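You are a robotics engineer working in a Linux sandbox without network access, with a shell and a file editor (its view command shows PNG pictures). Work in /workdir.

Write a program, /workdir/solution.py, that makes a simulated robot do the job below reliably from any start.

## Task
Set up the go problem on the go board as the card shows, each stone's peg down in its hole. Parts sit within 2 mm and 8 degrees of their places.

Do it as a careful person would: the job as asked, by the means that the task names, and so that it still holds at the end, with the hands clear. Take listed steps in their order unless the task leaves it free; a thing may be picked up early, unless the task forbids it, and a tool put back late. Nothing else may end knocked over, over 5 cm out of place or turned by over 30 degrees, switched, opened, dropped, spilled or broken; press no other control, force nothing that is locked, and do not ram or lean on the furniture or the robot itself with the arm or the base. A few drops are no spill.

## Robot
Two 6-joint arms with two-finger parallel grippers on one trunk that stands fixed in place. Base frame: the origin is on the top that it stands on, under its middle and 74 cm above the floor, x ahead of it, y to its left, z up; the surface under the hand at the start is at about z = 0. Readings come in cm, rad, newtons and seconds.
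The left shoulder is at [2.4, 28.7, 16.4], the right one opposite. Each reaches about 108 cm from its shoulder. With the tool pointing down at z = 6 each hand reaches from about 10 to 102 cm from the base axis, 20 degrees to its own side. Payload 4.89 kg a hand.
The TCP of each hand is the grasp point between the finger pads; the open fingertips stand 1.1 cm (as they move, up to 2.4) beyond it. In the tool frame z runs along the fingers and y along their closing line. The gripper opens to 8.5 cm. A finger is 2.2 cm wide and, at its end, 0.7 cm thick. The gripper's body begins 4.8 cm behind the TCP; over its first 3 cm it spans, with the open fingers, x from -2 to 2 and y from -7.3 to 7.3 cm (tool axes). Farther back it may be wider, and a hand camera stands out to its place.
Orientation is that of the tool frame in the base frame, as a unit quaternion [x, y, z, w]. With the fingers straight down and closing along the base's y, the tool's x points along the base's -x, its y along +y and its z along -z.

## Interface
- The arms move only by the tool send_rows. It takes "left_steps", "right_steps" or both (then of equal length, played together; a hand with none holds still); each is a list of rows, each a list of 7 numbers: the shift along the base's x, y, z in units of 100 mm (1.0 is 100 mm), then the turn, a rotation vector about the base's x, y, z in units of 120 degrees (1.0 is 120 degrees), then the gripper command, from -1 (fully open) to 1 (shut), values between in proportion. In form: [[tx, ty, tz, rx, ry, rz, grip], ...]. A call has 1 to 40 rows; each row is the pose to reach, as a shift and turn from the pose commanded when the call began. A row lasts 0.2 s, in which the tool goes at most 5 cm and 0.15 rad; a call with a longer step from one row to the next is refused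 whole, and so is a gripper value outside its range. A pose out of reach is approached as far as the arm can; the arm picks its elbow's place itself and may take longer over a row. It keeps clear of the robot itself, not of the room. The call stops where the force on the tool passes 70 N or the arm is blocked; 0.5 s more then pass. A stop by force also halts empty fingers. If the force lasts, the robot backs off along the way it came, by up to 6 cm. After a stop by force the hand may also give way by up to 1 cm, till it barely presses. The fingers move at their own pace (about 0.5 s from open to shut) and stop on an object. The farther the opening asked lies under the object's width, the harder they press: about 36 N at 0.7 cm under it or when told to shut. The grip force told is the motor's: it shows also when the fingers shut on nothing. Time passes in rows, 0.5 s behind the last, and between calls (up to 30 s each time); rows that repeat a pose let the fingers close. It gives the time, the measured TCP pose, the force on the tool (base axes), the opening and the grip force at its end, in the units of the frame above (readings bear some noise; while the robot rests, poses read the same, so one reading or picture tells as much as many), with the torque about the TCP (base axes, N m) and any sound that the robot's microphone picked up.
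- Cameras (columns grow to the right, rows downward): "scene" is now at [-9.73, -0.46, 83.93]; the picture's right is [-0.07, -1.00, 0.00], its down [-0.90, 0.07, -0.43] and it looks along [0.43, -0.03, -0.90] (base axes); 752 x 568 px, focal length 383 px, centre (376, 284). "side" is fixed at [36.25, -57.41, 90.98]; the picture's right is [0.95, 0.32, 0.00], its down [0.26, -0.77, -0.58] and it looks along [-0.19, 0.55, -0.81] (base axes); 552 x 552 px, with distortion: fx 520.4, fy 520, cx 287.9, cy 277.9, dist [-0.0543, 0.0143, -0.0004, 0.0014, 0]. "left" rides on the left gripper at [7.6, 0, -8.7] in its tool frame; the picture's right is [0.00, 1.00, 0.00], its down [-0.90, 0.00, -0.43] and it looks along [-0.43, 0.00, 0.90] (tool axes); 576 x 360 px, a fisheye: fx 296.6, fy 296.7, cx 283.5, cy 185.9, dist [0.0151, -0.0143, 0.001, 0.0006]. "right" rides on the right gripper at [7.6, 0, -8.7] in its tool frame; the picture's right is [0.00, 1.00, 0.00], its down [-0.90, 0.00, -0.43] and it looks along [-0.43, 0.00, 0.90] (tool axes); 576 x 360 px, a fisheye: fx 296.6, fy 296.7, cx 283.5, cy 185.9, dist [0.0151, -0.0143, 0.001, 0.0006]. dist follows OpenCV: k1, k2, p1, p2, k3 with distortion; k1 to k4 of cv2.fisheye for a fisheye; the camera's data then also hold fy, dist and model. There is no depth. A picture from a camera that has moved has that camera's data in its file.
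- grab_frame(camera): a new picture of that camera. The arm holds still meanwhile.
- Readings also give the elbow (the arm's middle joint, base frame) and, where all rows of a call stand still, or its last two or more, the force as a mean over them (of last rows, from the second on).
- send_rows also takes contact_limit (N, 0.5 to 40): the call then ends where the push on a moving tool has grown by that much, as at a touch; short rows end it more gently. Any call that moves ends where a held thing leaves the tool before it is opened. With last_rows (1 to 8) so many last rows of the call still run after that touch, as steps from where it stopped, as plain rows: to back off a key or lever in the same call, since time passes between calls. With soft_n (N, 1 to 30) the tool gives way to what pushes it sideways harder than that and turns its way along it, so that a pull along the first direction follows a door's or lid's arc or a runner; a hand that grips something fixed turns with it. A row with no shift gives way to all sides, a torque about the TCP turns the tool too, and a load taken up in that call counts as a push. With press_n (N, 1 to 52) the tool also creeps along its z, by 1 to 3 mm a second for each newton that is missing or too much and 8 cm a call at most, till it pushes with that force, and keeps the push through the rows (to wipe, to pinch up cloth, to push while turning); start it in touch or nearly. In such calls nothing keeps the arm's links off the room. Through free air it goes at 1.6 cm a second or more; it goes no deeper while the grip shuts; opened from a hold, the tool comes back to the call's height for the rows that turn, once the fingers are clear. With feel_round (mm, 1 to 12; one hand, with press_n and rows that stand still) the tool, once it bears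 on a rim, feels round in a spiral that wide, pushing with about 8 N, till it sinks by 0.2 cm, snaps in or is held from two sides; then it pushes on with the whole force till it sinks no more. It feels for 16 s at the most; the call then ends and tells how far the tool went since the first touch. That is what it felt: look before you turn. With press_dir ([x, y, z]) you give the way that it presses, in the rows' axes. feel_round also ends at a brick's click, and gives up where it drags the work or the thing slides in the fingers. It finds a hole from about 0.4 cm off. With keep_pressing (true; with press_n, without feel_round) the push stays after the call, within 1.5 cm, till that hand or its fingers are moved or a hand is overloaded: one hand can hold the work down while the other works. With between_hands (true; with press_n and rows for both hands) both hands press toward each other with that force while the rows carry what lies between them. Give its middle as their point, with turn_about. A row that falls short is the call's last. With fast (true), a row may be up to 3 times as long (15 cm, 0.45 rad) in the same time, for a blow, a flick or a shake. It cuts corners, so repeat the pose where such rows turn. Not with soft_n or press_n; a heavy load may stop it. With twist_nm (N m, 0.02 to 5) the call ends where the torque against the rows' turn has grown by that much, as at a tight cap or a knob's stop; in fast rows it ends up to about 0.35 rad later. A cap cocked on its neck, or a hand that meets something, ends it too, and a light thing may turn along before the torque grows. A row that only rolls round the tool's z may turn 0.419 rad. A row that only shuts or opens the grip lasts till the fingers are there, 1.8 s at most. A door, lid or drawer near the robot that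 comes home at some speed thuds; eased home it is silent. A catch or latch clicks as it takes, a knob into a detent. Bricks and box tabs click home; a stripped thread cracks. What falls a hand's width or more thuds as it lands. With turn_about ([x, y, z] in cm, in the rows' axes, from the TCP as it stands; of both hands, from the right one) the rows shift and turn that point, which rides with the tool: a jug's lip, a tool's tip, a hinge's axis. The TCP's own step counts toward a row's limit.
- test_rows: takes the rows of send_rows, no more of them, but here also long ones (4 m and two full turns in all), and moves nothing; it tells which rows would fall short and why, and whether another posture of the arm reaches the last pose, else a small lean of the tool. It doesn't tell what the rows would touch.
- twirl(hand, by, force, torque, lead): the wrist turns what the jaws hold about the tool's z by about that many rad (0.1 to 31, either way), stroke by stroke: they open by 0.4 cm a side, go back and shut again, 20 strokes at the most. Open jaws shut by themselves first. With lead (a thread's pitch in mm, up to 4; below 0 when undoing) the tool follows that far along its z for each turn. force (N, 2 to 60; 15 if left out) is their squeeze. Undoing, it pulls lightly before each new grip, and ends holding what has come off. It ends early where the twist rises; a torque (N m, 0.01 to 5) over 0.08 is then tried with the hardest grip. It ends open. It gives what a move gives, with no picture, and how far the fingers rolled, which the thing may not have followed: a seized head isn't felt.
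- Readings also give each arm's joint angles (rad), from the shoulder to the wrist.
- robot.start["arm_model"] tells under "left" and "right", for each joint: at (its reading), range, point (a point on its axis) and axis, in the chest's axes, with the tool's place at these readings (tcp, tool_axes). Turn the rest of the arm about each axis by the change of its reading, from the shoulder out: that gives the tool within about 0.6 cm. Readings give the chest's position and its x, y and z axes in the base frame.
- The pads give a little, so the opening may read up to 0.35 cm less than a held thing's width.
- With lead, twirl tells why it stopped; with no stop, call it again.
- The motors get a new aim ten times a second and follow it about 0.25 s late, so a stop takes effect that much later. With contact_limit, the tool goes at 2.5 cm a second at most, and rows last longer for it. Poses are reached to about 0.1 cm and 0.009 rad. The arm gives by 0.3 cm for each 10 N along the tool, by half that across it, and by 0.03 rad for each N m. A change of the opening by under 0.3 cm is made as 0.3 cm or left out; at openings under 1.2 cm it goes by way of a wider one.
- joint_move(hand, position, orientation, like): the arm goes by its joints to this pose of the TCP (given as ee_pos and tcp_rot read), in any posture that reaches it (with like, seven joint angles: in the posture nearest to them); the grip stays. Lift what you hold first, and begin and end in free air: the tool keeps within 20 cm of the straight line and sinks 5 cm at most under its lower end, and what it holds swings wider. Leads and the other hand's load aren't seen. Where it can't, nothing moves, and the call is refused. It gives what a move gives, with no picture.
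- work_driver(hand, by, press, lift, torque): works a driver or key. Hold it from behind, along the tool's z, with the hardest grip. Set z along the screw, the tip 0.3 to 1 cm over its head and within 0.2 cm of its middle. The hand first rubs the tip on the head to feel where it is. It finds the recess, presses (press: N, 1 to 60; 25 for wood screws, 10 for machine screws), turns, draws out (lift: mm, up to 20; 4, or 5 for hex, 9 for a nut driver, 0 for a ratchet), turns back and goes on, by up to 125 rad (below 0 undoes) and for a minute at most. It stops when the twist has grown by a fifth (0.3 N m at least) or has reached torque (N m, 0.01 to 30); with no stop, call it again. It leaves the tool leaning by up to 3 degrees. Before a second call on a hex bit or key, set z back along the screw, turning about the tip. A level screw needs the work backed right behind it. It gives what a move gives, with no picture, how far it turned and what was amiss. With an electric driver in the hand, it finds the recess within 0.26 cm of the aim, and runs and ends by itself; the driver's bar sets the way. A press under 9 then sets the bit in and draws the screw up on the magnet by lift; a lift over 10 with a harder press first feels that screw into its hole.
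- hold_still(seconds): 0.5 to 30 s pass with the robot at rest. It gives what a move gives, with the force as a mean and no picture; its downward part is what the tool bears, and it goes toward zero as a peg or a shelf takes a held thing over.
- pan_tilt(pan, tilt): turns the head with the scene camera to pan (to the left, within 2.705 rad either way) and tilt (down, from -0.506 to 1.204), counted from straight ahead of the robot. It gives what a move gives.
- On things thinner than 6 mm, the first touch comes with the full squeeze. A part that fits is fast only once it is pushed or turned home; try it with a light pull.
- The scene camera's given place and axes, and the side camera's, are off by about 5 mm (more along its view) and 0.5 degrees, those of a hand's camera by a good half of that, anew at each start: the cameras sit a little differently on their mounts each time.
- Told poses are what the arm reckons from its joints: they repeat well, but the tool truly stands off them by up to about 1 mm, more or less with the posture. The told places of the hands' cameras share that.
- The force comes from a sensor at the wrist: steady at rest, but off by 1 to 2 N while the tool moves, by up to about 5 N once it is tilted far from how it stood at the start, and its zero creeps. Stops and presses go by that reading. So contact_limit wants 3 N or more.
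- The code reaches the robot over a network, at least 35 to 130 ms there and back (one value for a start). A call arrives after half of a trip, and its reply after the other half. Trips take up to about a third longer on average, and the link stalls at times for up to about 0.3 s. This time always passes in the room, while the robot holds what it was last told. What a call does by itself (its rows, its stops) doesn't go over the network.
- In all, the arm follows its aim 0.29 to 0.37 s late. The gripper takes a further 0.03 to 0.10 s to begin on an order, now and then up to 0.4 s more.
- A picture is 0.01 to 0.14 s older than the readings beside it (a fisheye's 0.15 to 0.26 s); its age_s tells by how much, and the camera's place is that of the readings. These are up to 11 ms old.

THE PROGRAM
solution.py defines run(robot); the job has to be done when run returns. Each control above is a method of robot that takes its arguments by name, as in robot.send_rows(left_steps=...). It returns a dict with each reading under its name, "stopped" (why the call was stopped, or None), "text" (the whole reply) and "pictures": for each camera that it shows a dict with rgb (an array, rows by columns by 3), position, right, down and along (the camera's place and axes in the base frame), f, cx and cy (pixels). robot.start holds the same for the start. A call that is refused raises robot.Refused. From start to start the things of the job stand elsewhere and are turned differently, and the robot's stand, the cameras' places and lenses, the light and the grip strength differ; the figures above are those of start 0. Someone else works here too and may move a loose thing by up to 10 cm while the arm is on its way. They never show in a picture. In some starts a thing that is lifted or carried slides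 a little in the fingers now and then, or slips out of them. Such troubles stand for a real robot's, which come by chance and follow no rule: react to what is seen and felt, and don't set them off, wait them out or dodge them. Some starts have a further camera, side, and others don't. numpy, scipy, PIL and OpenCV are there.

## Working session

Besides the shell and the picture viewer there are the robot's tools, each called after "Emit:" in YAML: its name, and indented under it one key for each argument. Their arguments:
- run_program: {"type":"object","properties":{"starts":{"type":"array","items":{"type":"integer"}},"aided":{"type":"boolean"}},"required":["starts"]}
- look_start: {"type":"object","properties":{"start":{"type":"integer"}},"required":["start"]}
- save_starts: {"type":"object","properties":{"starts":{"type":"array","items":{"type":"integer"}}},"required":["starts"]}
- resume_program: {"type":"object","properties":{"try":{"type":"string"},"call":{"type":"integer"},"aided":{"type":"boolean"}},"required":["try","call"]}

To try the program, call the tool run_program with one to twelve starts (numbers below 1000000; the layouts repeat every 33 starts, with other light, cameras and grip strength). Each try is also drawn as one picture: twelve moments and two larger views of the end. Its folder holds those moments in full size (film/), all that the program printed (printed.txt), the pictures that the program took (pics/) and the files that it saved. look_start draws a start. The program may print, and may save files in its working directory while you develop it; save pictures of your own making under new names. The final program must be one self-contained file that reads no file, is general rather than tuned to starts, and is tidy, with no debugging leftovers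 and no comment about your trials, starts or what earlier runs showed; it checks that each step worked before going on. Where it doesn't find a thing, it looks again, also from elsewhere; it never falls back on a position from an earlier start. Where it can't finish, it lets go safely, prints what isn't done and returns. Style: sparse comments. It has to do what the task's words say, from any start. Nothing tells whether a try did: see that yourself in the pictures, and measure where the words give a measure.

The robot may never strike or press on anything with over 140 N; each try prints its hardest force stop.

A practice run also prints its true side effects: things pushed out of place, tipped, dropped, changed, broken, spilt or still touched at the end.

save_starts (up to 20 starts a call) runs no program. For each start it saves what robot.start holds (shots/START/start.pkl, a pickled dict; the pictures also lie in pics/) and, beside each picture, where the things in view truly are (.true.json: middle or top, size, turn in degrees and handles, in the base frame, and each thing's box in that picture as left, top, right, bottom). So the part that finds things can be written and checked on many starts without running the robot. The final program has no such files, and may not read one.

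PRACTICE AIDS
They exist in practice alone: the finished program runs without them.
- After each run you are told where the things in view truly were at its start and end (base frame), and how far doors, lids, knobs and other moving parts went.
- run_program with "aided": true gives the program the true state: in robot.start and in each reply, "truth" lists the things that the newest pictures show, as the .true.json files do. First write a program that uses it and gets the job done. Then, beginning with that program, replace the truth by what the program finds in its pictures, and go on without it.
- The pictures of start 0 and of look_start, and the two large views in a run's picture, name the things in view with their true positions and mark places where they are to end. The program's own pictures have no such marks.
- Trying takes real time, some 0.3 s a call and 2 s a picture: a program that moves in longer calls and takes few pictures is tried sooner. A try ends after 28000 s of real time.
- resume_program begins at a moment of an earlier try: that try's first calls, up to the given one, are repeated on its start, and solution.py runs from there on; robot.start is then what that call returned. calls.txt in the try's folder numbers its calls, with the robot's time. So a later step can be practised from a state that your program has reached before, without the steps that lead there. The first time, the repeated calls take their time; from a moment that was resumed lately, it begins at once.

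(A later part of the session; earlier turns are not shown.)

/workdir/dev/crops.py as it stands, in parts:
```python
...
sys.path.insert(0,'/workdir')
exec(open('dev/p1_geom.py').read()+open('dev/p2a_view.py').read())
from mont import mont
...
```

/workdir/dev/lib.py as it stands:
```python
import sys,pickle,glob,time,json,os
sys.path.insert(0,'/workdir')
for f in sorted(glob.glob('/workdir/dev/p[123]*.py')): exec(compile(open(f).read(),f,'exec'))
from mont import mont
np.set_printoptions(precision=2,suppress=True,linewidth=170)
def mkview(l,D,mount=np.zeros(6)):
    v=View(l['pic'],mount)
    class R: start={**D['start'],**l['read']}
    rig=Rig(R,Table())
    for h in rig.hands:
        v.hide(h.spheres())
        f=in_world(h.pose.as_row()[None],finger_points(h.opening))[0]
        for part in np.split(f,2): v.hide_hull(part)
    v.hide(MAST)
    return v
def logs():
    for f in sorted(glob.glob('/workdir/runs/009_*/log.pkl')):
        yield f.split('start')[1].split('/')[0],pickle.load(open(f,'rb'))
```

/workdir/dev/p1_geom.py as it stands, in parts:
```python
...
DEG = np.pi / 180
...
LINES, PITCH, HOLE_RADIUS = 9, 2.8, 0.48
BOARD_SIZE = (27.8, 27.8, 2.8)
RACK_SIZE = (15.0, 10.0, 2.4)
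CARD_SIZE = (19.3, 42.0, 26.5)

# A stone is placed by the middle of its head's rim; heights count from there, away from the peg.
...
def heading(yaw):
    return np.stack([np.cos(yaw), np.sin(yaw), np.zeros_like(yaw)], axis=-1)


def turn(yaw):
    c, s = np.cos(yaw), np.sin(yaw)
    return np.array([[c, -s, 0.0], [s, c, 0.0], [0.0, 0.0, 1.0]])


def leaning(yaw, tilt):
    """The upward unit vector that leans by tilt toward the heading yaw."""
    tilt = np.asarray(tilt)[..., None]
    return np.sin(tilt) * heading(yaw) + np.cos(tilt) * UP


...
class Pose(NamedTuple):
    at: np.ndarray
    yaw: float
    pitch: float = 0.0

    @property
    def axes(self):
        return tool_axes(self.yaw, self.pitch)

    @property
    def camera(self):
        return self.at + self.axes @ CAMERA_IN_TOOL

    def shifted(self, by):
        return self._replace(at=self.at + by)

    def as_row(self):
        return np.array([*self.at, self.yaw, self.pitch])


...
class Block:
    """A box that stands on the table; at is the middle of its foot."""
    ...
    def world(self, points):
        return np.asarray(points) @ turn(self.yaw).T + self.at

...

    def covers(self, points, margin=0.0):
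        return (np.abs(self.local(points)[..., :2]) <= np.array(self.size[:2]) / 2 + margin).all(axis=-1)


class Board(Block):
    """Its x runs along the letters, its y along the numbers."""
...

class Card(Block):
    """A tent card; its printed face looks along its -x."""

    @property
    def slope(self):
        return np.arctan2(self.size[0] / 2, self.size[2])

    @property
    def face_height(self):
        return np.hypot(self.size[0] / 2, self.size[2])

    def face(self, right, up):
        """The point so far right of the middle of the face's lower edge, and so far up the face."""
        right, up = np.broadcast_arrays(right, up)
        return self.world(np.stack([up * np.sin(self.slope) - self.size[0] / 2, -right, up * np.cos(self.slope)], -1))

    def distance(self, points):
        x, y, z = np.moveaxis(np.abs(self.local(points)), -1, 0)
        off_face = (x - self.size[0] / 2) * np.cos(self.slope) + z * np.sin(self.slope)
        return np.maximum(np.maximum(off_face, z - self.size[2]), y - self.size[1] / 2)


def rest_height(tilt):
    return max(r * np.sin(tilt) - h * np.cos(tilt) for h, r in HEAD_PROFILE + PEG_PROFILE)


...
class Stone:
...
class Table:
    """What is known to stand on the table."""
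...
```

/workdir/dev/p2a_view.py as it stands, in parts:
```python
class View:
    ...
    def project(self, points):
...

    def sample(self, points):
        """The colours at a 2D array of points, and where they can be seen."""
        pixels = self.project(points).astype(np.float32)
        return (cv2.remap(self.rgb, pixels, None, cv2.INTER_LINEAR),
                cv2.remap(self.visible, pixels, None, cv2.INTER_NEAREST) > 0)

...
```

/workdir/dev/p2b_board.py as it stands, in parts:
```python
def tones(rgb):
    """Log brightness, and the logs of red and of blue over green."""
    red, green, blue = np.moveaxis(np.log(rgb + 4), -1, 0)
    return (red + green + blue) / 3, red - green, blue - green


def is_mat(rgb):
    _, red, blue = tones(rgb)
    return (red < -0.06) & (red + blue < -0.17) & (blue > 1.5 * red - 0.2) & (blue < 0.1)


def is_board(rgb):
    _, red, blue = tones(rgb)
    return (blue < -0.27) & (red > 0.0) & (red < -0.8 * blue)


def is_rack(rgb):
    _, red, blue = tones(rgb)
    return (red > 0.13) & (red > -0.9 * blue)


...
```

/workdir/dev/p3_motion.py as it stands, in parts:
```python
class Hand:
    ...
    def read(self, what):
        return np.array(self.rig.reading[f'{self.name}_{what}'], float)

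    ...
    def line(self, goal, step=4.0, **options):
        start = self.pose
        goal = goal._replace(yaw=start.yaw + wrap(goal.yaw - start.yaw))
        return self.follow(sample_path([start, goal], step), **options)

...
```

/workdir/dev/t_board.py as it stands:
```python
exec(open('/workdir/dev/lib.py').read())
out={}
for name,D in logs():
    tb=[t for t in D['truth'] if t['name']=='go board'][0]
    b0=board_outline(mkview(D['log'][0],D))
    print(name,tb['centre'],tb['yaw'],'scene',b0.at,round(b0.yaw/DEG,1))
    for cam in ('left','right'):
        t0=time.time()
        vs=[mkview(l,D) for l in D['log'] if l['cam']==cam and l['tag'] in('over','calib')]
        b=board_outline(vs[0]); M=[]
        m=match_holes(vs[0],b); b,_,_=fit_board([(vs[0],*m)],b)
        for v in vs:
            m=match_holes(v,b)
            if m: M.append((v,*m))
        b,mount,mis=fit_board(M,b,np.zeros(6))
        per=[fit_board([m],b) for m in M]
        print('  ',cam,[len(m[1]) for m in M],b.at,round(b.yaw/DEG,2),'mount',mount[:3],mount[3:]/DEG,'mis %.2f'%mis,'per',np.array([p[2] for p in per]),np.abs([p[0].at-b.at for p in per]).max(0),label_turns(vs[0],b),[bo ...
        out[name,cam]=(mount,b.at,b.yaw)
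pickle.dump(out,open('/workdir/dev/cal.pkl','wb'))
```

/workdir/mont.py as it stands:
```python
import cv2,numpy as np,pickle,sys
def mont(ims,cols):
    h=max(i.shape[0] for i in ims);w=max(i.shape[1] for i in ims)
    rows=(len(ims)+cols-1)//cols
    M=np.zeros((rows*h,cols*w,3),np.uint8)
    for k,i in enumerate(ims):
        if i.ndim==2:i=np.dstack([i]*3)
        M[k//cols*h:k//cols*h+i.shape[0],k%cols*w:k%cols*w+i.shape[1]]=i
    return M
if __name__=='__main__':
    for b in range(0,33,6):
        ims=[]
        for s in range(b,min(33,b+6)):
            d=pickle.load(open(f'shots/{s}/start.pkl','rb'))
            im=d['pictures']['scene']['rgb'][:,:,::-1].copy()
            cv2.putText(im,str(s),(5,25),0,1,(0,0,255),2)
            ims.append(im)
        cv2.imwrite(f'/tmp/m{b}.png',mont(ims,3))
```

View /tmp/a.png

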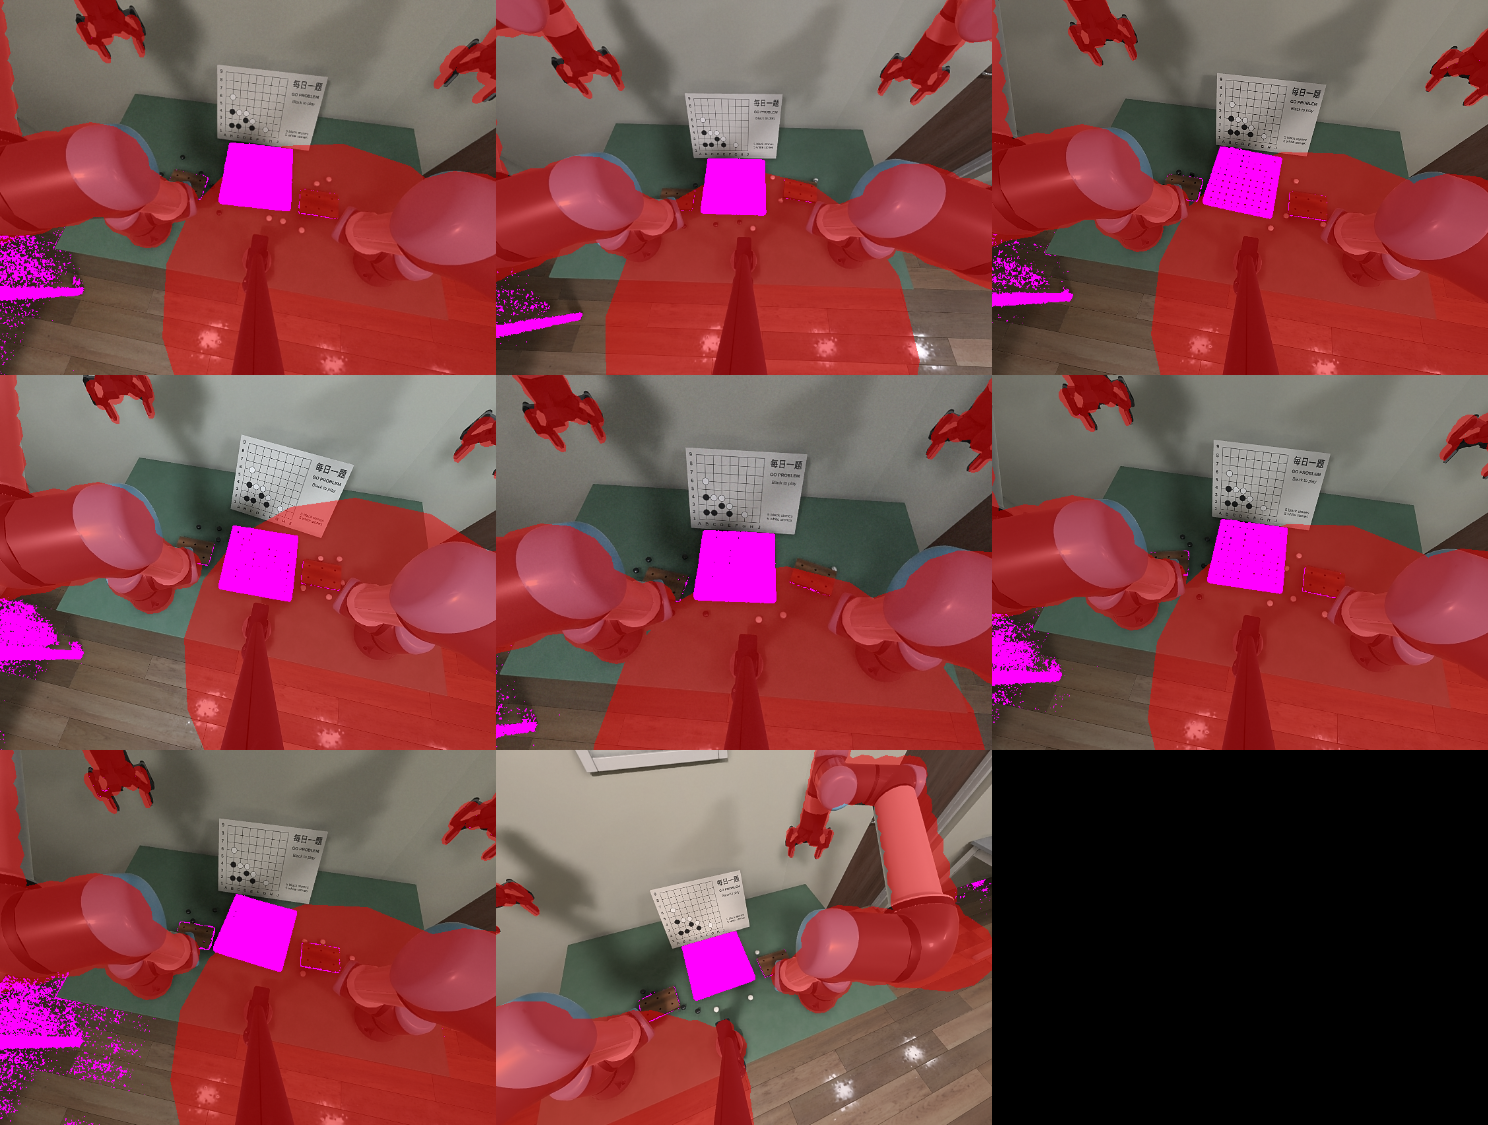

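```bash
cd /workdir && sed -i 's/v.hide(MAST)/v.hide(MAST[:12])/' dev/lib.py && python3 dev/t_board.py
```

```text
10 [34.0, 4.6, 1.4] -87.0 scene [34.17  3.82  0.  ] 2.2
   left [79, 58, 52, 59] [34.01  4.7  -0.03] 2.81 mount [0.07 0.13 0.24] [ 0.14  0.15 -0.1 ] mis 0.08 per [0.05 0.09 0.07 0.09] [0.   0.01 0.02] 3 0 0.5s
   right [79, 58, 52, 60] [34.03  4.71 -0.02] 2.96 mount [-0.17 -0.11  0.19] [ 0.13 -0.06 -0.17] mis 0.07 per [0.05 0.08 0.07 0.07] [0.   0.01 0.01] 3 0 0.5s
14 [33.4, 5.0, 1.4] -90.0 scene [33.75  5.75  0.  ] 0.0
   left [79, 60, 52, 61] [33.38  5.   -0.02] -0.02 mount [0.1  0.07 0.33] [ 0.15 -0.19 -0.21] mis 0.08 per [0.06 0.09 0.07 0.08] [0.   0.   0.02] 3 0 0.4s
   right [77, 54, 50, 61] [33.34  4.95  0.03] 0.13 mount [-0.13 -0.24  0.19] [0.25 0.03 0.03] mis 0.07 per [0.06 0.07 0.08 0.08] [0.   0.   0.01] 3 0 0.5s
16 [32.9, 5.9, 1.4] -94.0 scene [32.68  5.98  0.  ] -4.1
   left [79, 62, 54, 59] [32.82  5.97 -0.07] -4.08 mount [ 0.03 -0.06  0.08] [-0.23  0.32  0.01] mis 0.09 per [0.05 0.08 0.07 0.1 ] [0.01 0.01 0.03] 3 0 0.4s
   right [79, 62, 53, 63] [32.86  5.96 -0.06] -3.96 mount [ 0.36  0.13 -0.14] [ 0.22 -0.22 -0.04] mis 0.10 per [0.07 0.1  0.05 0.1 ] [0.   0.   0.02] 3 0 0.4s
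19 [26.2, 3.5, 1.4] -89.0 scene [26.38  3.97  0.  ] 1.2
   left [79, 58, 51, 57] [26.18  3.41 -0.04] 1.16 mount [-0.32 -0.    0.27] [-0.    0.05  0.06] mis 0.10 per [0.06 0.09 0.06 0.09] [0.   0.01 0.03] 3 0 0.4s
   right [80, 51, 50, 59] [26.29  3.38 -0.07] 0.79 mount [-0.04 -0.23 -0.55] [-0.03 -0.04  0.42] mis 0.09 per [0.06 0.11 0.05 0.08] [0.01 0.01 0.03] 3 1 0.6s
21 [34.4, 5.8, 1.4] -88.0 scene [34.55  6.42  0.  ] 1.7
   left [78, 59, 52, 60] [34.46  5.83  0.02] 1.81 mount [ 0.11 -0.19  0.24] [-0.18  0.11  0.29] mis 0.09 per [0.05 0.11 0.07 0.12] [0.   0.01 0.02] 3 0 0.6s
   right [80, 57, 54, 60] [34.29  5.77 -0.07] 1.96 mount [ 0.05 -0.05  0.03] [-0.02 -0.07  0.31] mis 0.09 per [0.07 0.09 0.07 0.09] [0.   0.01 0.01] 3 0 0.7s
48 [33.4, 4.5, 1.4] -89.0 scene [32.88  4.25  0.  ] 0.0
   left [80, 60, 56, 61] [33.31  4.5   0.03] 0.76 mount [-0.37  0.17 -0.54] [-0.07  0.25  0.05] mis 0.11 per [0.07 0.1  0.09 0.12] [0.01 0.01 0.02] 3 0 0.6s
   right [80, 57, 54, 62] [33.39  4.47 -0.03] 1.17 mount [-0.42  0.08 -0.26] [-0.03  0.08 -0.48] mis 0.09 per [0.07 0.07 0.09 0.09] [0.01 0.01 0.02] 3 0 0.4s
6 [32.4, 5.7, 1.4] 83.0 scene [32.88  6.14  0.  ] -8.1
   left [79, 60, 54, 60] [32.42  5.7   0.06] -7.05 mount [ 0.25 -0.12 -0.14] [-0.34  0.46 -0.1 ] mis 0.08 per [0.05 0.09 0.06 0.09] [0.   0.01 0.02] 1 0 0.4s
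   right [79, 61, 52, 61] [32.4   5.72 -0.02] -7.27 mount [-0.33 -0.01  0.13] [-0.23 -0.19 -0.06] mis 0.08 per [0.07 0.07 0.08 0.08] [0.01 0.   0.01] 1 0 0.4s
9 [35.1, -5.0, 1.4] -90.0 scene [34.37 -4.75  0.  ] 0.0
   left [79, 57, 52, 57] [35.08 -4.89 -0.04] 0.17 mount [-0.32 -0.02 -0.37] [0.36 0.2  0.09] mis 0.09 per [0.06 0.1  0.07 0.08] [0.   0.01 0.02] 3 0 0.4s
   right [81, 58, 55, 61] [35.09 -4.86  0.03] 0.29 mount [ 0.09 -0.45 -1.08] [-0.1  -0.11 -0.1 ] mis 0.08 per [0.05 0.08 0.06 0.09] [0.   0.01 0.02] 3 0 0.4s
```

```bash
cd /workdir && cat >> dev/lib.py <<'E'
def truth_table(truth):
    table=Table()
    for t in truth:
        at=np.array([*t['centre'][:2],0.]); yaw=t['yaw']*DEG
        if t['name']=='go board': table.board=Board(at,yaw,BOARD_SIZE)
        if 'card' in t['name']: table.card=Card(at,yaw+np.pi/2,CARD_SIZE)
        if 'rack' in t['name']: table.racks.append(Block(at,yaw,RACK_SIZE))
        if 'go stone' in t['name']: table.stones.append(Stone(t['name'][:5],np.array(t['centre']),t['tilt']*DEG))
    return table
def bgr(x): return np.clip(x,0,255).astype(np.uint8)[:,:,::-1].copy()
CAL=pickle.load(open('/workdir/dev/cal.pkl','rb'))
E
cat > dev/dbg2.py <<'E'
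exec(open('/workdir/dev/lib.py').read())
ims=[]
for name,D in list(logs())[:4]:
    T=truth_table(D['truth'])
    for l in D['log']:
        if l['tag'] in('scene','card'):
            v=mkview(l,D,CAL[name,l['cam']][0] if l['cam']!='scene' else np.zeros(6))
            r,u=np.meshgrid(np.arange(-25,25,.08),np.arange(32,-3,-.08))
            rgb,seen=v.sample(T.card.face(r,u))
            im=bgr(rgb)
            for k in range(-20,21,5): cv2.line(im,(int((k+25)/.08),0),(int((k+25)/.08),8),(0,0,255))
            for k in range(0,31,5): cv2.line(im,(0,int((32-k)/.08)),(8,int((32-k)/.08)),(0,0,255))
            ims.append(im)
cv2.imwrite('/tmp/a.png',mont(ims,2))
E
python3 dev/dbg2.py
```

```text
(no output)
```

View /tmp/a.png

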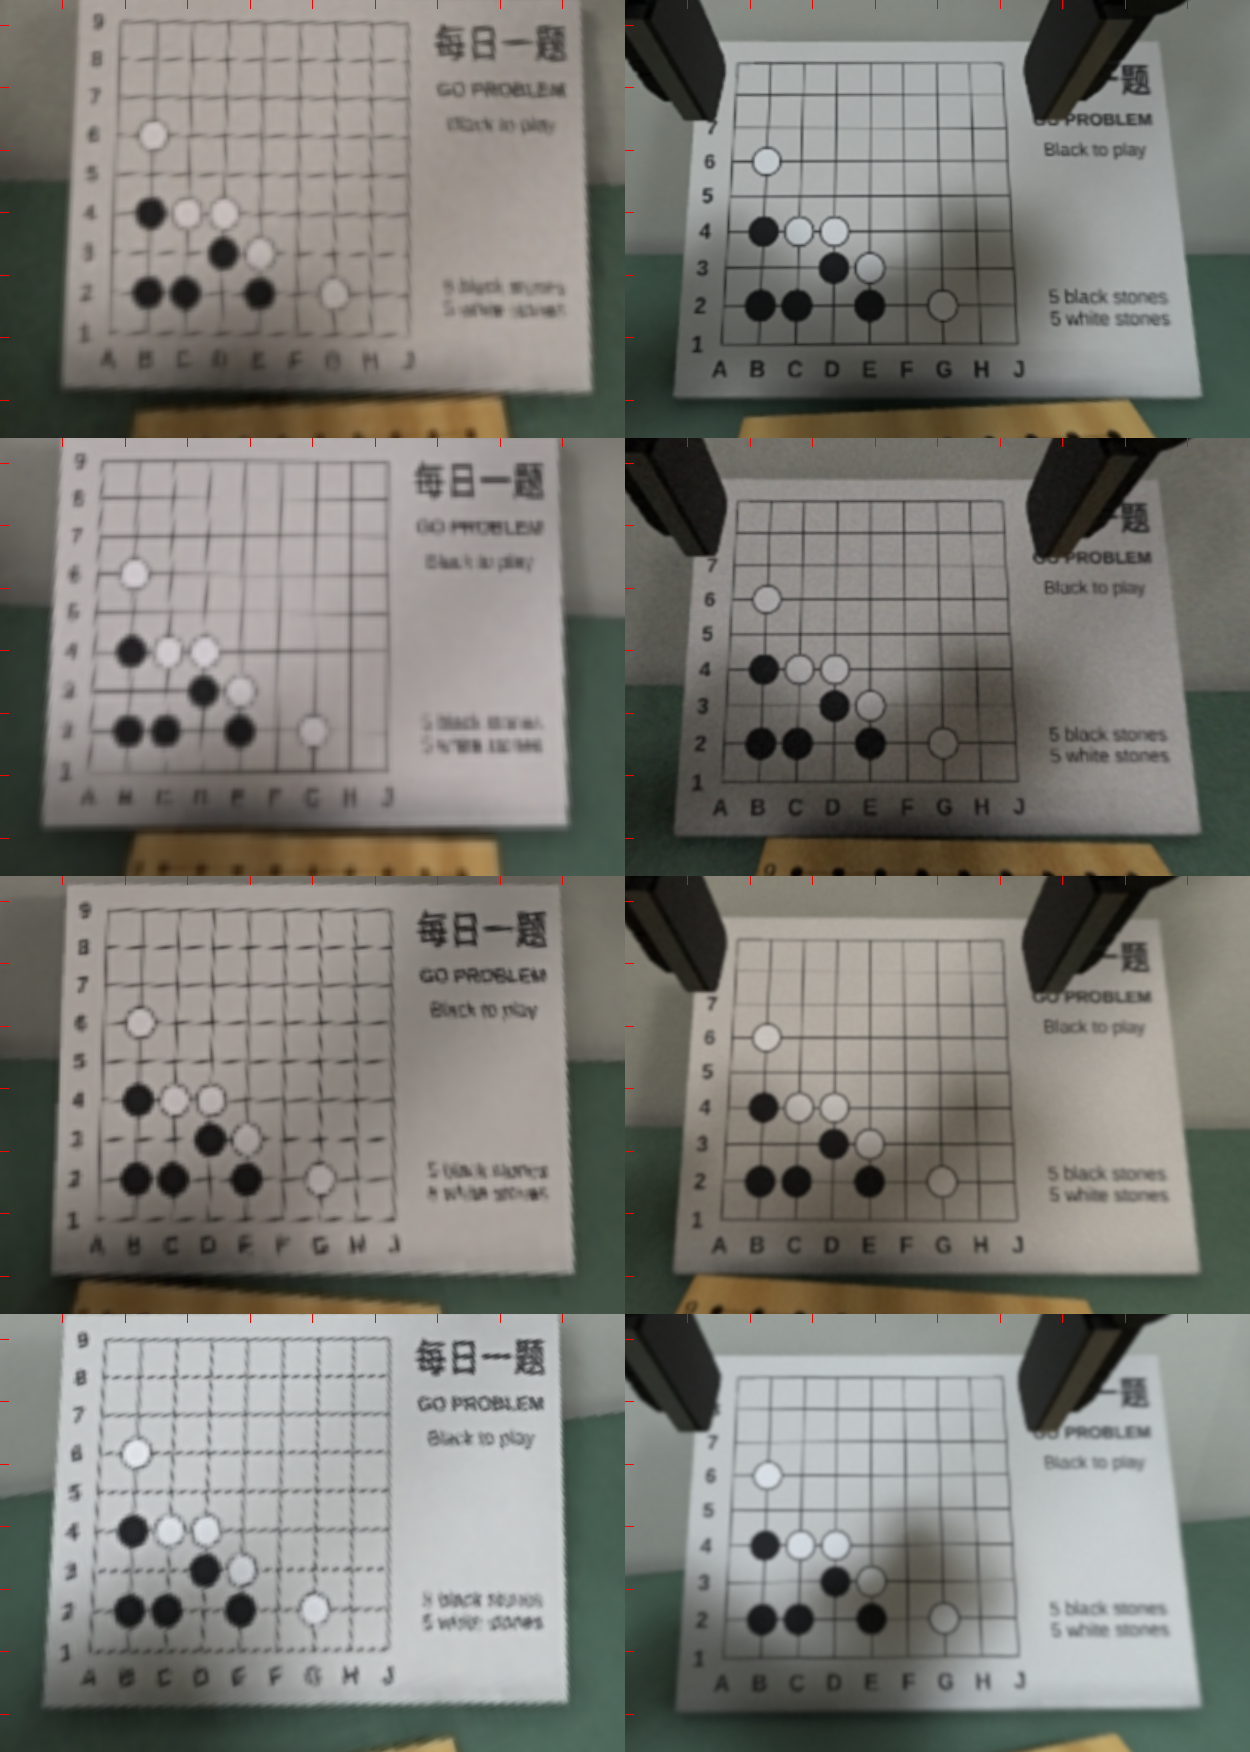

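```bash
cd /workdir && cat > dev/dbg3.py <<'E'
exec(open('/workdir/dev/lib.py').read())
ims=[]
for name,D in list(logs()):
    T=truth_table(D['truth'])
    l=[l for l in D['log'] if l['tag']=='card'][0]
    v=mkview(l,D,CAL[name,'left'][0])
    g=np.log(v.rgb.mean(-1)+4)
    def face(p,r,u):
        s,x0=p[:2]
        return T.card.world(np.stack([u*np.sin(s)+x0,-r,u*np.cos(s)],-1))
    k=np.arange(9.)[:,None]; t=np.linspace(0,8,81)[None]
    a,b=np.broadcast_arrays(k,t); A=np.vstack([a,b]); B=np.vstack([b,a])
    p=np.array([28*DEG,-9.65,-17.3,4.4,3.0])
    best=None
    for sl in (26,28,30,32):
      q=p.copy(); q[0]=sl*DEG
      for sig in (4,2.5,1.2):
        ridge=(cv2.GaussianBlur(g,(0,0),sig*2)-cv2.GaussianBlur(g,(0,0),sig)).clip(-.02,.05)
        def f(q):
            px=v.project(face(q,q[2]+q[4]*A,q[3]+q[4]*B))
            return -ndimage.map_coordinates(ridge,[px[...,1],px[...,0]],order=1).mean()
        r=optimize.minimize(f,q,method='Nelder-Mead',options=dict(initial_simplex=np.vstack([q,q+np.diag([.01,.2,.2,.2,.03])]),maxiter=1500,xatol=1e-4,fatol=1e-8)); q=r.x
      if best is None or r.fun<best[0]: best=r.fun,q
    q=best[1]
    print(name,best[0].round(4),q[0]/DEG,q[1:],[t for t in D['truth'] if 'card' in t['name']][0] if name=='10' else '')
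    r,u=np.meshgrid(np.arange(-25,25,.1),np.arange(34,-3,-.1))
    im=bgr(v.sample(face(q,r,u))[0])
    for k in range(-20,21,5): cv2.line(im,(int((k+25)/.1),0),(int((k+25)/.1),8),(0,0,255))
    for k in range(0,31,5): cv2.line(im,(0,int((34-k)/.1)),(8,int((34-k)/.1)),(0,0,255))
    ims.append(im)
cv2.imwrite('/tmp/a.png',mont(ims[:2],2))
E
python3 dev/dbg3.py
```

```text
10 -0.0417 29.876172662916513 [ -9.37 -17.63   4.05   3.04] {'name': 'go problem card', 'centre': [60.4, 5.0, 13.3], 'size': [42.0, 19.3, 26.5], 'yaw': -90.0, 'tilt': 0, 'foot_top_z': [0.0, 26.5]}
14 -0.0417 29.939261216799107 [ -9.25 -17.65   3.99   3.05] 
16 -0.0392 30.156324989804137 [-11.56 -17.02   5.57   2.89] 
19 -0.0379 29.854817012773523 [-10.43 -17.24   4.87   2.96] 
21 -0.0389 29.599675022666506 [-10.29 -17.36   4.76   2.97] 
48 -0.0376 30.25619214799019 [-10.06 -17.36   4.54   3.  ] 
6 -0.0419 30.177124207955252 [-10.03 -17.48   4.57   3.  ] 
9 -0.0358 30.119999445781467 [ -9.46 -17.61   4.16   3.03] 
```

View /tmp/a.png

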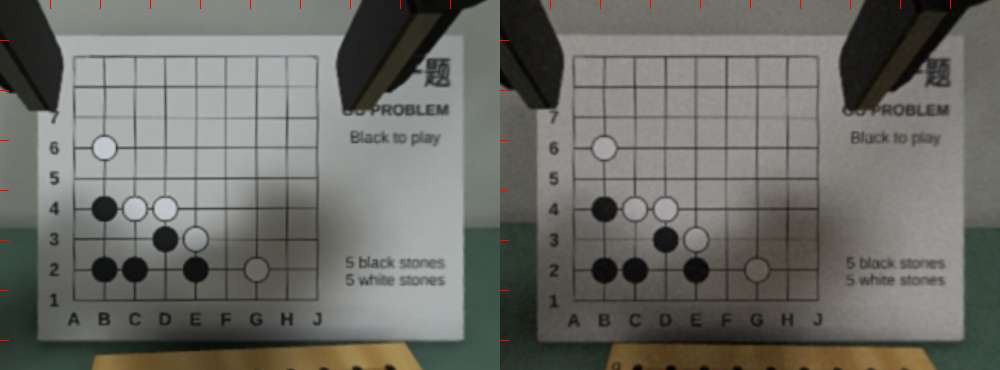

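```bash
cd /workdir && python3 - <<'E'
import re
s=open('dev/p1_geom.py').read()
a=s.index('class Card(Block)'); b=s.index('def rest_height')
s=s[:a]+'''class Card(Block):
    """A standing card; its printed face looks along its -x and leans back."""

    def face(self, right, up):
        """The point so far right of the middle of the face's lower edge, and so far up the face."""
        right, up = np.broadcast_arrays(right, up)
        return self.world(np.stack([up * np.sin(CARD_LEAN) - self.size[0] / 2, -right, up * np.cos(CARD_LEAN)], -1))

    def diagram(self, column, row):
        return self.face(DIAGRAM_CORNER[0] + DIAGRAM_PITCH * column, DIAGRAM_CORNER[1] + DIAGRAM_PITCH * row)

    @property
    def corners(self):
        return self.face(np.array([-0.5, 0.5]) * self.size[1], np.array([[0], [self.size[2] / np.cos(CARD_LEAN)]])).reshape(-1, 3)

    def distance(self, points):
        off_face = (points - self.face(0, 0)) @ leaning(self.yaw, CARD_LEAN - np.pi / 2)
        return np.maximum(off_face, super().distance(points))


'''+s[b:]
s=s.replace("CARD_SIZE = (19.3, 42.0, 26.5)\n","CARD_SIZE, CARD_LEAN = (19.3, 42.0, 26.5), 30 * DEG\nDIAGRAM_CORNER, DIAGRAM_PITCH = (-17.55, 4.25), 3.02\n")
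s=s.replace('''    def covers(self''','''    @property
    def corners(self):
        return self.world(np.array(list(itertools.product((-0.5, 0.5), (-0.5, 0.5), (0, 1)))) * self.size)

    def covers(self''')
open('dev/p1_geom.py','w').write(s)
E
cat > dev/p2c_card.py <<'E'

def best_placement(score, points, start, reach, steps, rounds=4):
    """The x, y and yaw near start at which the points score best, searched from coarse to fine."""
    best, reach, steps = np.array(start, float), np.array(reach, float), np.array(steps, float)
    for _ in range(rounds):
        xs, ys, yaws = (middle + np.arange(-round(r / s), round(r / s) + 1) * s for middle, r, s in zip(best, reach, steps))
        places = np.array(list(itertools.product(xs, ys, [0.0])))
        scores = np.array([score(places[:, None] + points @ turn(yaw).T) for yaw in yaws])
        k, n = np.unravel_index(np.argmax(scores), scores.shape)
        best, reach, steps = np.array([*places[n, :2], yaws[k]]), 1.5 * steps, steps / 2
    return np.array([*best[:2], 0.0]), best[2], scores.max()


def card_outline(view):
    """Finds the foot of the card: plain paper inside its edges, colour outside."""
    plain = cv2.GaussianBlur(1.0 - (is_mat(view.rgb) | is_board(view.rgb) | is_rack(view.rgb)), (0, 0), 1.5)
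    plain = ((plain - 0.5) * view.visible).astype(np.float32)
    model, half = Card(np.zeros(3), 0.0, CARD_SIZE), CARD_SIZE[1] / 2
    foot, side = np.linspace(1 - half, half - 1, 16), np.linspace(1, 10, 6)
    bands = [np.vstack([model.face(foot, inset), model.face(inset - half, side), model.face(half - inset, side)])
             for inset in (0.5, 1.6, -0.5, -1.6)]

    def score(points):
        inside, outside = np.split(view.lookup(plain, points), 2, axis=1)
        return (inside - outside).mean(axis=1)

    at, yaw, match = best_placement(score, np.vstack(bands), (58, 0, 0), (22, 30, 32 * DEG), (1.5, 1.5, 4 * DEG))
    return Card(at, yaw, CARD_SIZE) if match > 0.5 else None


def fit_diagram(view, card):
    """Moves the card so that its diagram's lines fall on those in the picture."""
    light = tones(view.rgb)[0]
    ink = np.clip(cv2.morphologyEx(light, cv2.MORPH_BLACKHAT, np.ones((5, 5), np.uint8)), 0, 0.3) * view.visible
    ink = cv2.GaussianBlur(ink, (0, 0), 1.2)
    model = Card(np.zeros(3), 0.0, CARD_SIZE)
    line, between = (part.ravel() for part in np.meshgrid(np.arange(LINES), np.arange(LINES - 1) + 0.5))
    blank = model.diagram(between, np.minimum(line + 0.5, LINES - 0.75))
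    points = np.vstack([model.diagram(line, between), model.diagram(between, line), blank])

    def score(points):
        columns, rows, paper = (part.mean(axis=1) for part in np.split(view.lookup(ink, points), 3, axis=1))
        return (columns + rows) / 2 - paper

    at, yaw, match = best_placement(score, points, (*card.at[:2], card.yaw), (4, 4, 7.5 * DEG), (0.3, 0.25, 1.5 * DEG))
    return Card(at, yaw, CARD_SIZE) if match > 0.025 else None


def read_diagram(view, card):
    """The colour of the stone at each cell that has one; None unless every cell is plain to read."""
    spokes = heading(np.arange(16) * np.pi / 8)[:, None, :2] * np.arange(0.1, 0.72, 0.02)[:, None]
    problem = {}
    for cell in itertools.product(range(LINES), repeat=2):
        rgb, seen = view.sample(card.diagram(*np.moveaxis(cell + spokes, -1, 0)))
        grey = rgb.mean(axis=-1)
        slanting = grey[2::4]
        paper = np.median(slanting[:, -6:])
        rim = np.sort(1 - slanting[:, 12:21].min(axis=1) / np.minimum(slanting[:, 7], slanting[:, 25]))
        middle = np.median(slanting[:, :10]) / paper
        if not seen[:, :20].all():
            return None
        if middle < 0.45:
            problem[cell] = 'black'
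        elif middle > 0.7 and rim[1] > 0.12:
            problem[cell] = 'white'
        elif middle < 0.7 or rim[1] > 0.07:
            return None
    return problem
E
python3 - <<'E'
s=open('/workdir/dev/p2a_view.py').read()
s=s.replace('''    def sample(self, points):''','''    def lookup(self, image, points):
        return cv2.remap(image, self.project(points).astype(np.float32), None, cv2.INTER_LINEAR)

    def sample(self, points):''')
open('/workdir/dev/p2a_view.py','w').write(s)
E
cat > dev/t_card.py <<'E'
exec(open('/workdir/dev/lib.py').read())
ref=None
for name,D in logs():
    T=truth_table(D['truth']); t0=time.time()
    v=mkview(D['log'][0],D); c=card_outline(v)
    print(name,'scene',c and (c.at-T.card.at,round((c.yaw-T.card.yaw)/DEG,1)),'%.1f'%(time.time()-t0),end=' | ')
    l=[l for l in D['log'] if l['tag']=='card'][0]
    v=mkview(l,D,CAL[name,'left'][0]); t0=time.time()
    c2=fit_diagram(v,c); p=c2 and read_diagram(v,c2); ref=ref or p
    print(c2 and (c2.at-T.card.at,round((c2.yaw-T.card.yaw)/DEG,1)),p==ref,'%.1f'%(time.time()-t0), card_outline(v) and card_outline(v).at-T.card.at)
print(ref)
for s in range(33):
    d=pickle.load(open(f'/workdir/shots/{s}/start.pkl','rb'))
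    tr=json.load(open(glob.glob(f'/workdir/shots/{s}/pics/*scene.true.json')[0]))
    tr=tr if isinstance(tr,list) else tr.get('things',tr)
    T=truth_table(tr)
    v=mkview(dict(pic=d['pictures']['scene'],read={}),dict(start=d)); c=card_outline(v)
    print(s,c and T.card and ((c.at-T.card.at)[:2],round((c.yaw-T.card.yaw)/DEG,1)),end='; ')
E
python3 dev/t_card.py
```

```text
10 scene (array([ 0.41, -1.25,  0.  ]), np.float64(0.0)) 0.3 | (array([0., 0., 0.]), np.float64(0.0)) True 0.3 [0.04 0.06 0.  ]
14 scene (array([0.66, 0.74, 0.  ]), np.float64(-0.0)) 0.2 | (array([ 0.06, -0.01,  0.  ]), np.float64(0.2)) True 0.3 [ 0.1  -0.01  0.  ]
16 scene (array([0.  , 0.14, 0.  ]), np.float64(0.5)) 0.2 | (array([-0.08,  0.01,  0.  ]), np.float64(-0.3)) True 0.3 [0.   0.14 0.  ]
19 scene (array([0.8 , 0.62, 0.  ]), np.float64(0.5)) 0.2 | (array([ 0.16, -0.09,  0.  ]), np.float64(0.7)) True 0.3 [ 0.05 -0.12  0.  ]
21 scene (array([0.23, 0.62, 0.  ]), np.float64(0.0)) 0.2 | (array([0.04, 0.  , 0.  ]), np.float64(-0.8)) True 0.3 [0.04 0.06 0.  ]
48 scene (array([-0.36, -0.73,  0.  ]), np.float64(-0.5)) 0.2 | (array([ 0.01, -0.13,  0.  ]), np.float64(-0.1)) True 0.2 [ 0.01 -0.16  0.  ]
6 scene (array([ 0.51, -0.47,  0.  ]), np.float64(-0.5)) 0.2 | (array([0.1 , 0.03, 0.  ]), np.float64(-0.1)) True 0.3 [ 0.14 -0.1   0.  ]
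9 scene (array([-0.16,  0.14,  0.  ]), np.float64(0.0)) 0.2 | (array([-0.01,  0.01,  0.  ]), np.float64(-0.6)) True 0.3 [0.02 0.14 0.  ]
None
0 (array([ 0.79, -1.43]), np.float64(-0.5)); 1 (array([-0.52,  0.46]), np.float64(-0.5)); 2 (array([-0.3 ,  1.12]), np.float64(0.0)); 3 (array([-0.42,  0.2 ]), np.float64(0.0)); 4 (array([-0.67,  0.03]), np.float64(-0.5)); 5 (array([0.79, 0.31]), np.float64(0.0)); 6 (array([ 0.51, -0.47]), np.float64(-0.5)); 7 (array([0.17, 1.17]), np.float64(0.0)); 8 (array([-1.09,  0.74]), np.float64(-0.0)); 9 (array([-0.16,  0.33]), np.float64(0.0)); 10 (array([ 0.41, -1.25]), np.float64(0.0)); 11 (array([-1.27, -1.06]), np.float64(-0.5)); 12 (array([ 0.6 , -1.44]), np.float64(0.0)); 13 (array([-0.34, -0.56]), np.float64(-1.0)); 14 (array([0.48, 0.74]), np.float64(-0.0)); 15 (array([0.39, 1.06]), np.float64(0.5)); 16 (array([0.  , 0.14]), np.float64(0.5)); 17 (array([-0.31,  0.26]), np.float64(0.5)); 18 (array([-2.06,  0.45]), np.float64(0.5)); 19 (array([0.8 , 0.62]), np.float64(0.5)); 20 (array([1.35, 0.5 ]), np.float64(-1.0)); 21 (array([0.41, 0.44]), np.float64(0.0)); 22 (array([-0.16, -0.19]), np.float64(0.0)); 23 (array([ 1.2, -0.7]), np.float64(-0.5)); 24 (array([1.56, 0.12]), np.float64(0.5)); 25 (array([-0.16, -0.15]), np.float64(-0.5)); 26 (array([ 0.79, -0.06]), np.float64(0.0)); 27 (array([0.19, 0.49]), np.float64(-1.5)); 28 (array([-0.9 , -0.88]), np.float64(0.0)); 29 None; 30 (array([ 1.54, -0.25]), np.float64(0.5)); 31 (array([-1.04,  0.4 ]), np.float64(0.0)); 32 (array([0.45, 0.32]), np.float64(0.0)); 
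```

```bash
cd /workdir && cat > dev/dbg4.py <<'E'
exec(open('/workdir/dev/lib.py').read())
W={(1,5),(2,3),(3,3),(4,2),(6,1)};B={(1,1),(2,1),(4,1),(3,2),(1,3)}
for name,D in logs():
    T=truth_table(D['truth'])
    l=[l for l in D['log'] if l['tag']=='card'][0]
    view=mkview(l,D,CAL[name,'left'][0]); card=fit_diagram(view,T.card)
    spokes = heading(np.arange(16) * np.pi / 8)[:, None, :2] * np.arange(0.1, 0.72, 0.02)[:, None]
    out={'w':[],'b':[],'e':[]};hid=[];prof=[]
    for cell in itertools.product(range(LINES), repeat=2):
        rgb, seen = view.sample(card.diagram(*np.moveaxis(cell + spokes, -1, 0)))
        grey = rgb.mean(axis=-1)
        slanting = grey[2::4]
        paper = np.median(slanting[:, -6:])
        rim = np.sort(1 - slanting[:, 12:21].min(axis=1) / np.minimum(slanting[:, 7], slanting[:, 25]))
        middle = np.median(slanting[:, :10]) / paper
        if not seen[:,:20].all(): hid.append(cell)
        out['w' if cell in W else 'b' if cell in B else 'e'].append((middle,rim[1]))
        if cell in W: prof.append(slanting.mean(0)/paper)
    print(name,hid,[(k,np.min(v,0),np.max(v,0)) for k,v in out.items()])
print(np.mean(prof,0))
im=bgr(view.rgb); im[view.visible==0]//=2
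cv2.imwrite('/tmp/a.png',im)
E
python3 dev/dbg4.py
```

```text
10 [(0, 6), (0, 7), (0, 8), (8, 7), (8, 8)] [('w', array([1.13, 0.29], dtype=float32), array([1.17, 0.35], dtype=float32)), ('b', array([0.17, 0.06], dtype=float32), array([0.2 , 0.12], dtype=float32)), ('e', array([ 0.94, -0.03], dtype=float32), array([1.06, 0.01], dtype=float32))]
14 [(0, 6), (0, 7), (0, 8), (8, 8)] [('w', array([1.14, 0.28], dtype=float32), array([1.17, 0.31], dtype=float32)), ('b', array([ 0.14, -0.19], dtype=float32), array([0.19, 0.11], dtype=float32)), ('e', array([ 0.94, -0.18], dtype=float32), array([1.1 , 0.02], dtype=float32))]
16 [(0, 6), (0, 7), (0, 8), (8, 7), (8, 8)] [('w', array([1.15, 0.22], dtype=float32), array([1.17, 0.25], dtype=float32)), ('b', array([ 0.15, -0.21], dtype=float32), array([ 0.19, -0.09], dtype=float32)), ('e', array([ 0.92, -0.19], dtype=float32), array([1.12, 0.01], dtype=float32))]
19 [(0, 7), (0, 8), (8, 6), (8, 7), (8, 8)] [('w', array([1.14, 0.17], dtype=float32), array([1.18, 0.19], dtype=float32)), ('b', array([ 0.15, -0.37], dtype=float32), array([ 0.21, -0.3 ], dtype=float32)), ('e', array([ 0.87, -0.03], dtype=float32), array([1.01, 0.01], dtype=float32))]
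21 [(0, 6), (0, 7), (0, 8), (8, 8)] [('w', array([1.13, 0.24], dtype=float32), array([1.16, 0.28], dtype=float32)), ('b', array([ 0.16, -0.1 ], dtype=float32), array([0.19, 0.04], dtype=float32)), ('e', array([ 0.9 , -0.58], dtype=float32), array([1.26, 0.01], dtype=float32))]
48 [(0, 6), (0, 7), (0, 8), (8, 6), (8, 7), (8, 8)] [('w', array([1.15, 0.18], dtype=float32), array([1.16, 0.2 ], dtype=float32)), ('b', array([ 0.15, -0.44], dtype=float32), array([ 0.18, -0.32], dtype=float32)), ('e', array([ 0.89, -0.13], dtype=float32), array([1.52, 0.01], dtype=float32))]
6 [(0, 6), (0, 7), (0, 8), (8, 8)] [('w', array([1.15, 0.25], dtype=float32), array([1.16, 0.33], dtype=float32)), ('b', array([ 0.15, -0.03], dtype=float32), array([0.18, 0.02], dtype=float32)), ('e', array([ 0.93, -0.03], dtype=float32), array([1.64, 0.02], dtype=float32))]
9 [(0, 6), (0, 7), (0, 8), (8, 6), (8, 7), (8, 8)] [('w', array([1.14, 0.16], dtype=float32), array([1.16, 0.23], dtype=float32)), ('b', array([ 0.16, -0.4 ], dtype=float32), array([ 0.19, -0.23], dtype=float32)), ('e', array([ 0.87, -0.55], dtype=float32), array([1.31, 0.  ], dtype=float32))]
[1.15 1.15 1.15 1.15 1.15 1.15 1.15 1.15 1.15 1.14 1.11 1.07 1.   0.92 0.85 0.8  0.79 0.82 0.87 0.92 0.95 0.98 0.99 1.   1.   0.99 0.99 0.99 0.99 0.99 0.99]
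```

View /tmp/a.png

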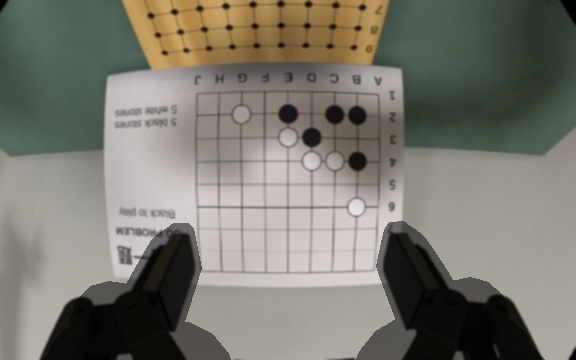

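```bash
cd /workdir && python3 - <<'E'
s=open('dev/p2c_card.py').read()
a=s.index('def read_diagram')
s=s[:a]+'''def read_diagram(view, card):
    """Black, white or None for each cell that is plain to read; a white stone shows by its printed rim."""
    spokes = heading((np.arange(4) + 0.5) * np.pi / 2)[:, None, :2] * np.arange(0.1, 0.72, 0.02)[:, None]
    cells = {}
    for cell in itertools.product(range(LINES), repeat=2):
        rgb, seen = view.sample(card.diagram(*np.moveaxis(cell + spokes, -1, 0)))
        if not seen.all():
            continue
        grey = rgb.mean(axis=-1) + 1
        middle = np.median(grey[:, :10]) / np.median(grey[:, -6:])
        rim = np.sort(1 - grey[:, 12:21].min(axis=1) / np.minimum(grey[:, 7], grey[:, 25]))[1]
        if middle < 0.45:
            cells[cell] = 'black'
        elif middle > 0.7 and not 0.05 < rim < 0.09:
            cells[cell] = 'white' if rim > 0.05 else None
    return cells
'''
open('dev/p2c_card.py','w').write(s)
E
cat > dev/dbg5.py <<'E'
exec(open('/workdir/dev/lib.py').read())
ims=[]
for name,D in list(logs())[:3]:
    for l in D['log']:
        if l['tag']=='survey':
            v=mkview(l,D,CAL[name,l['cam']][0]); im=bgr(v.picture['rgb']); im[v.visible==0]=(im[v.visible==0]*.7+[0,0,50]).astype(np.uint8); ims.append(im)
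cv2.imwrite('/tmp/a.png',mont(ims,3))
E
python3 dev/dbg5.py
```

```text
(no output)
```

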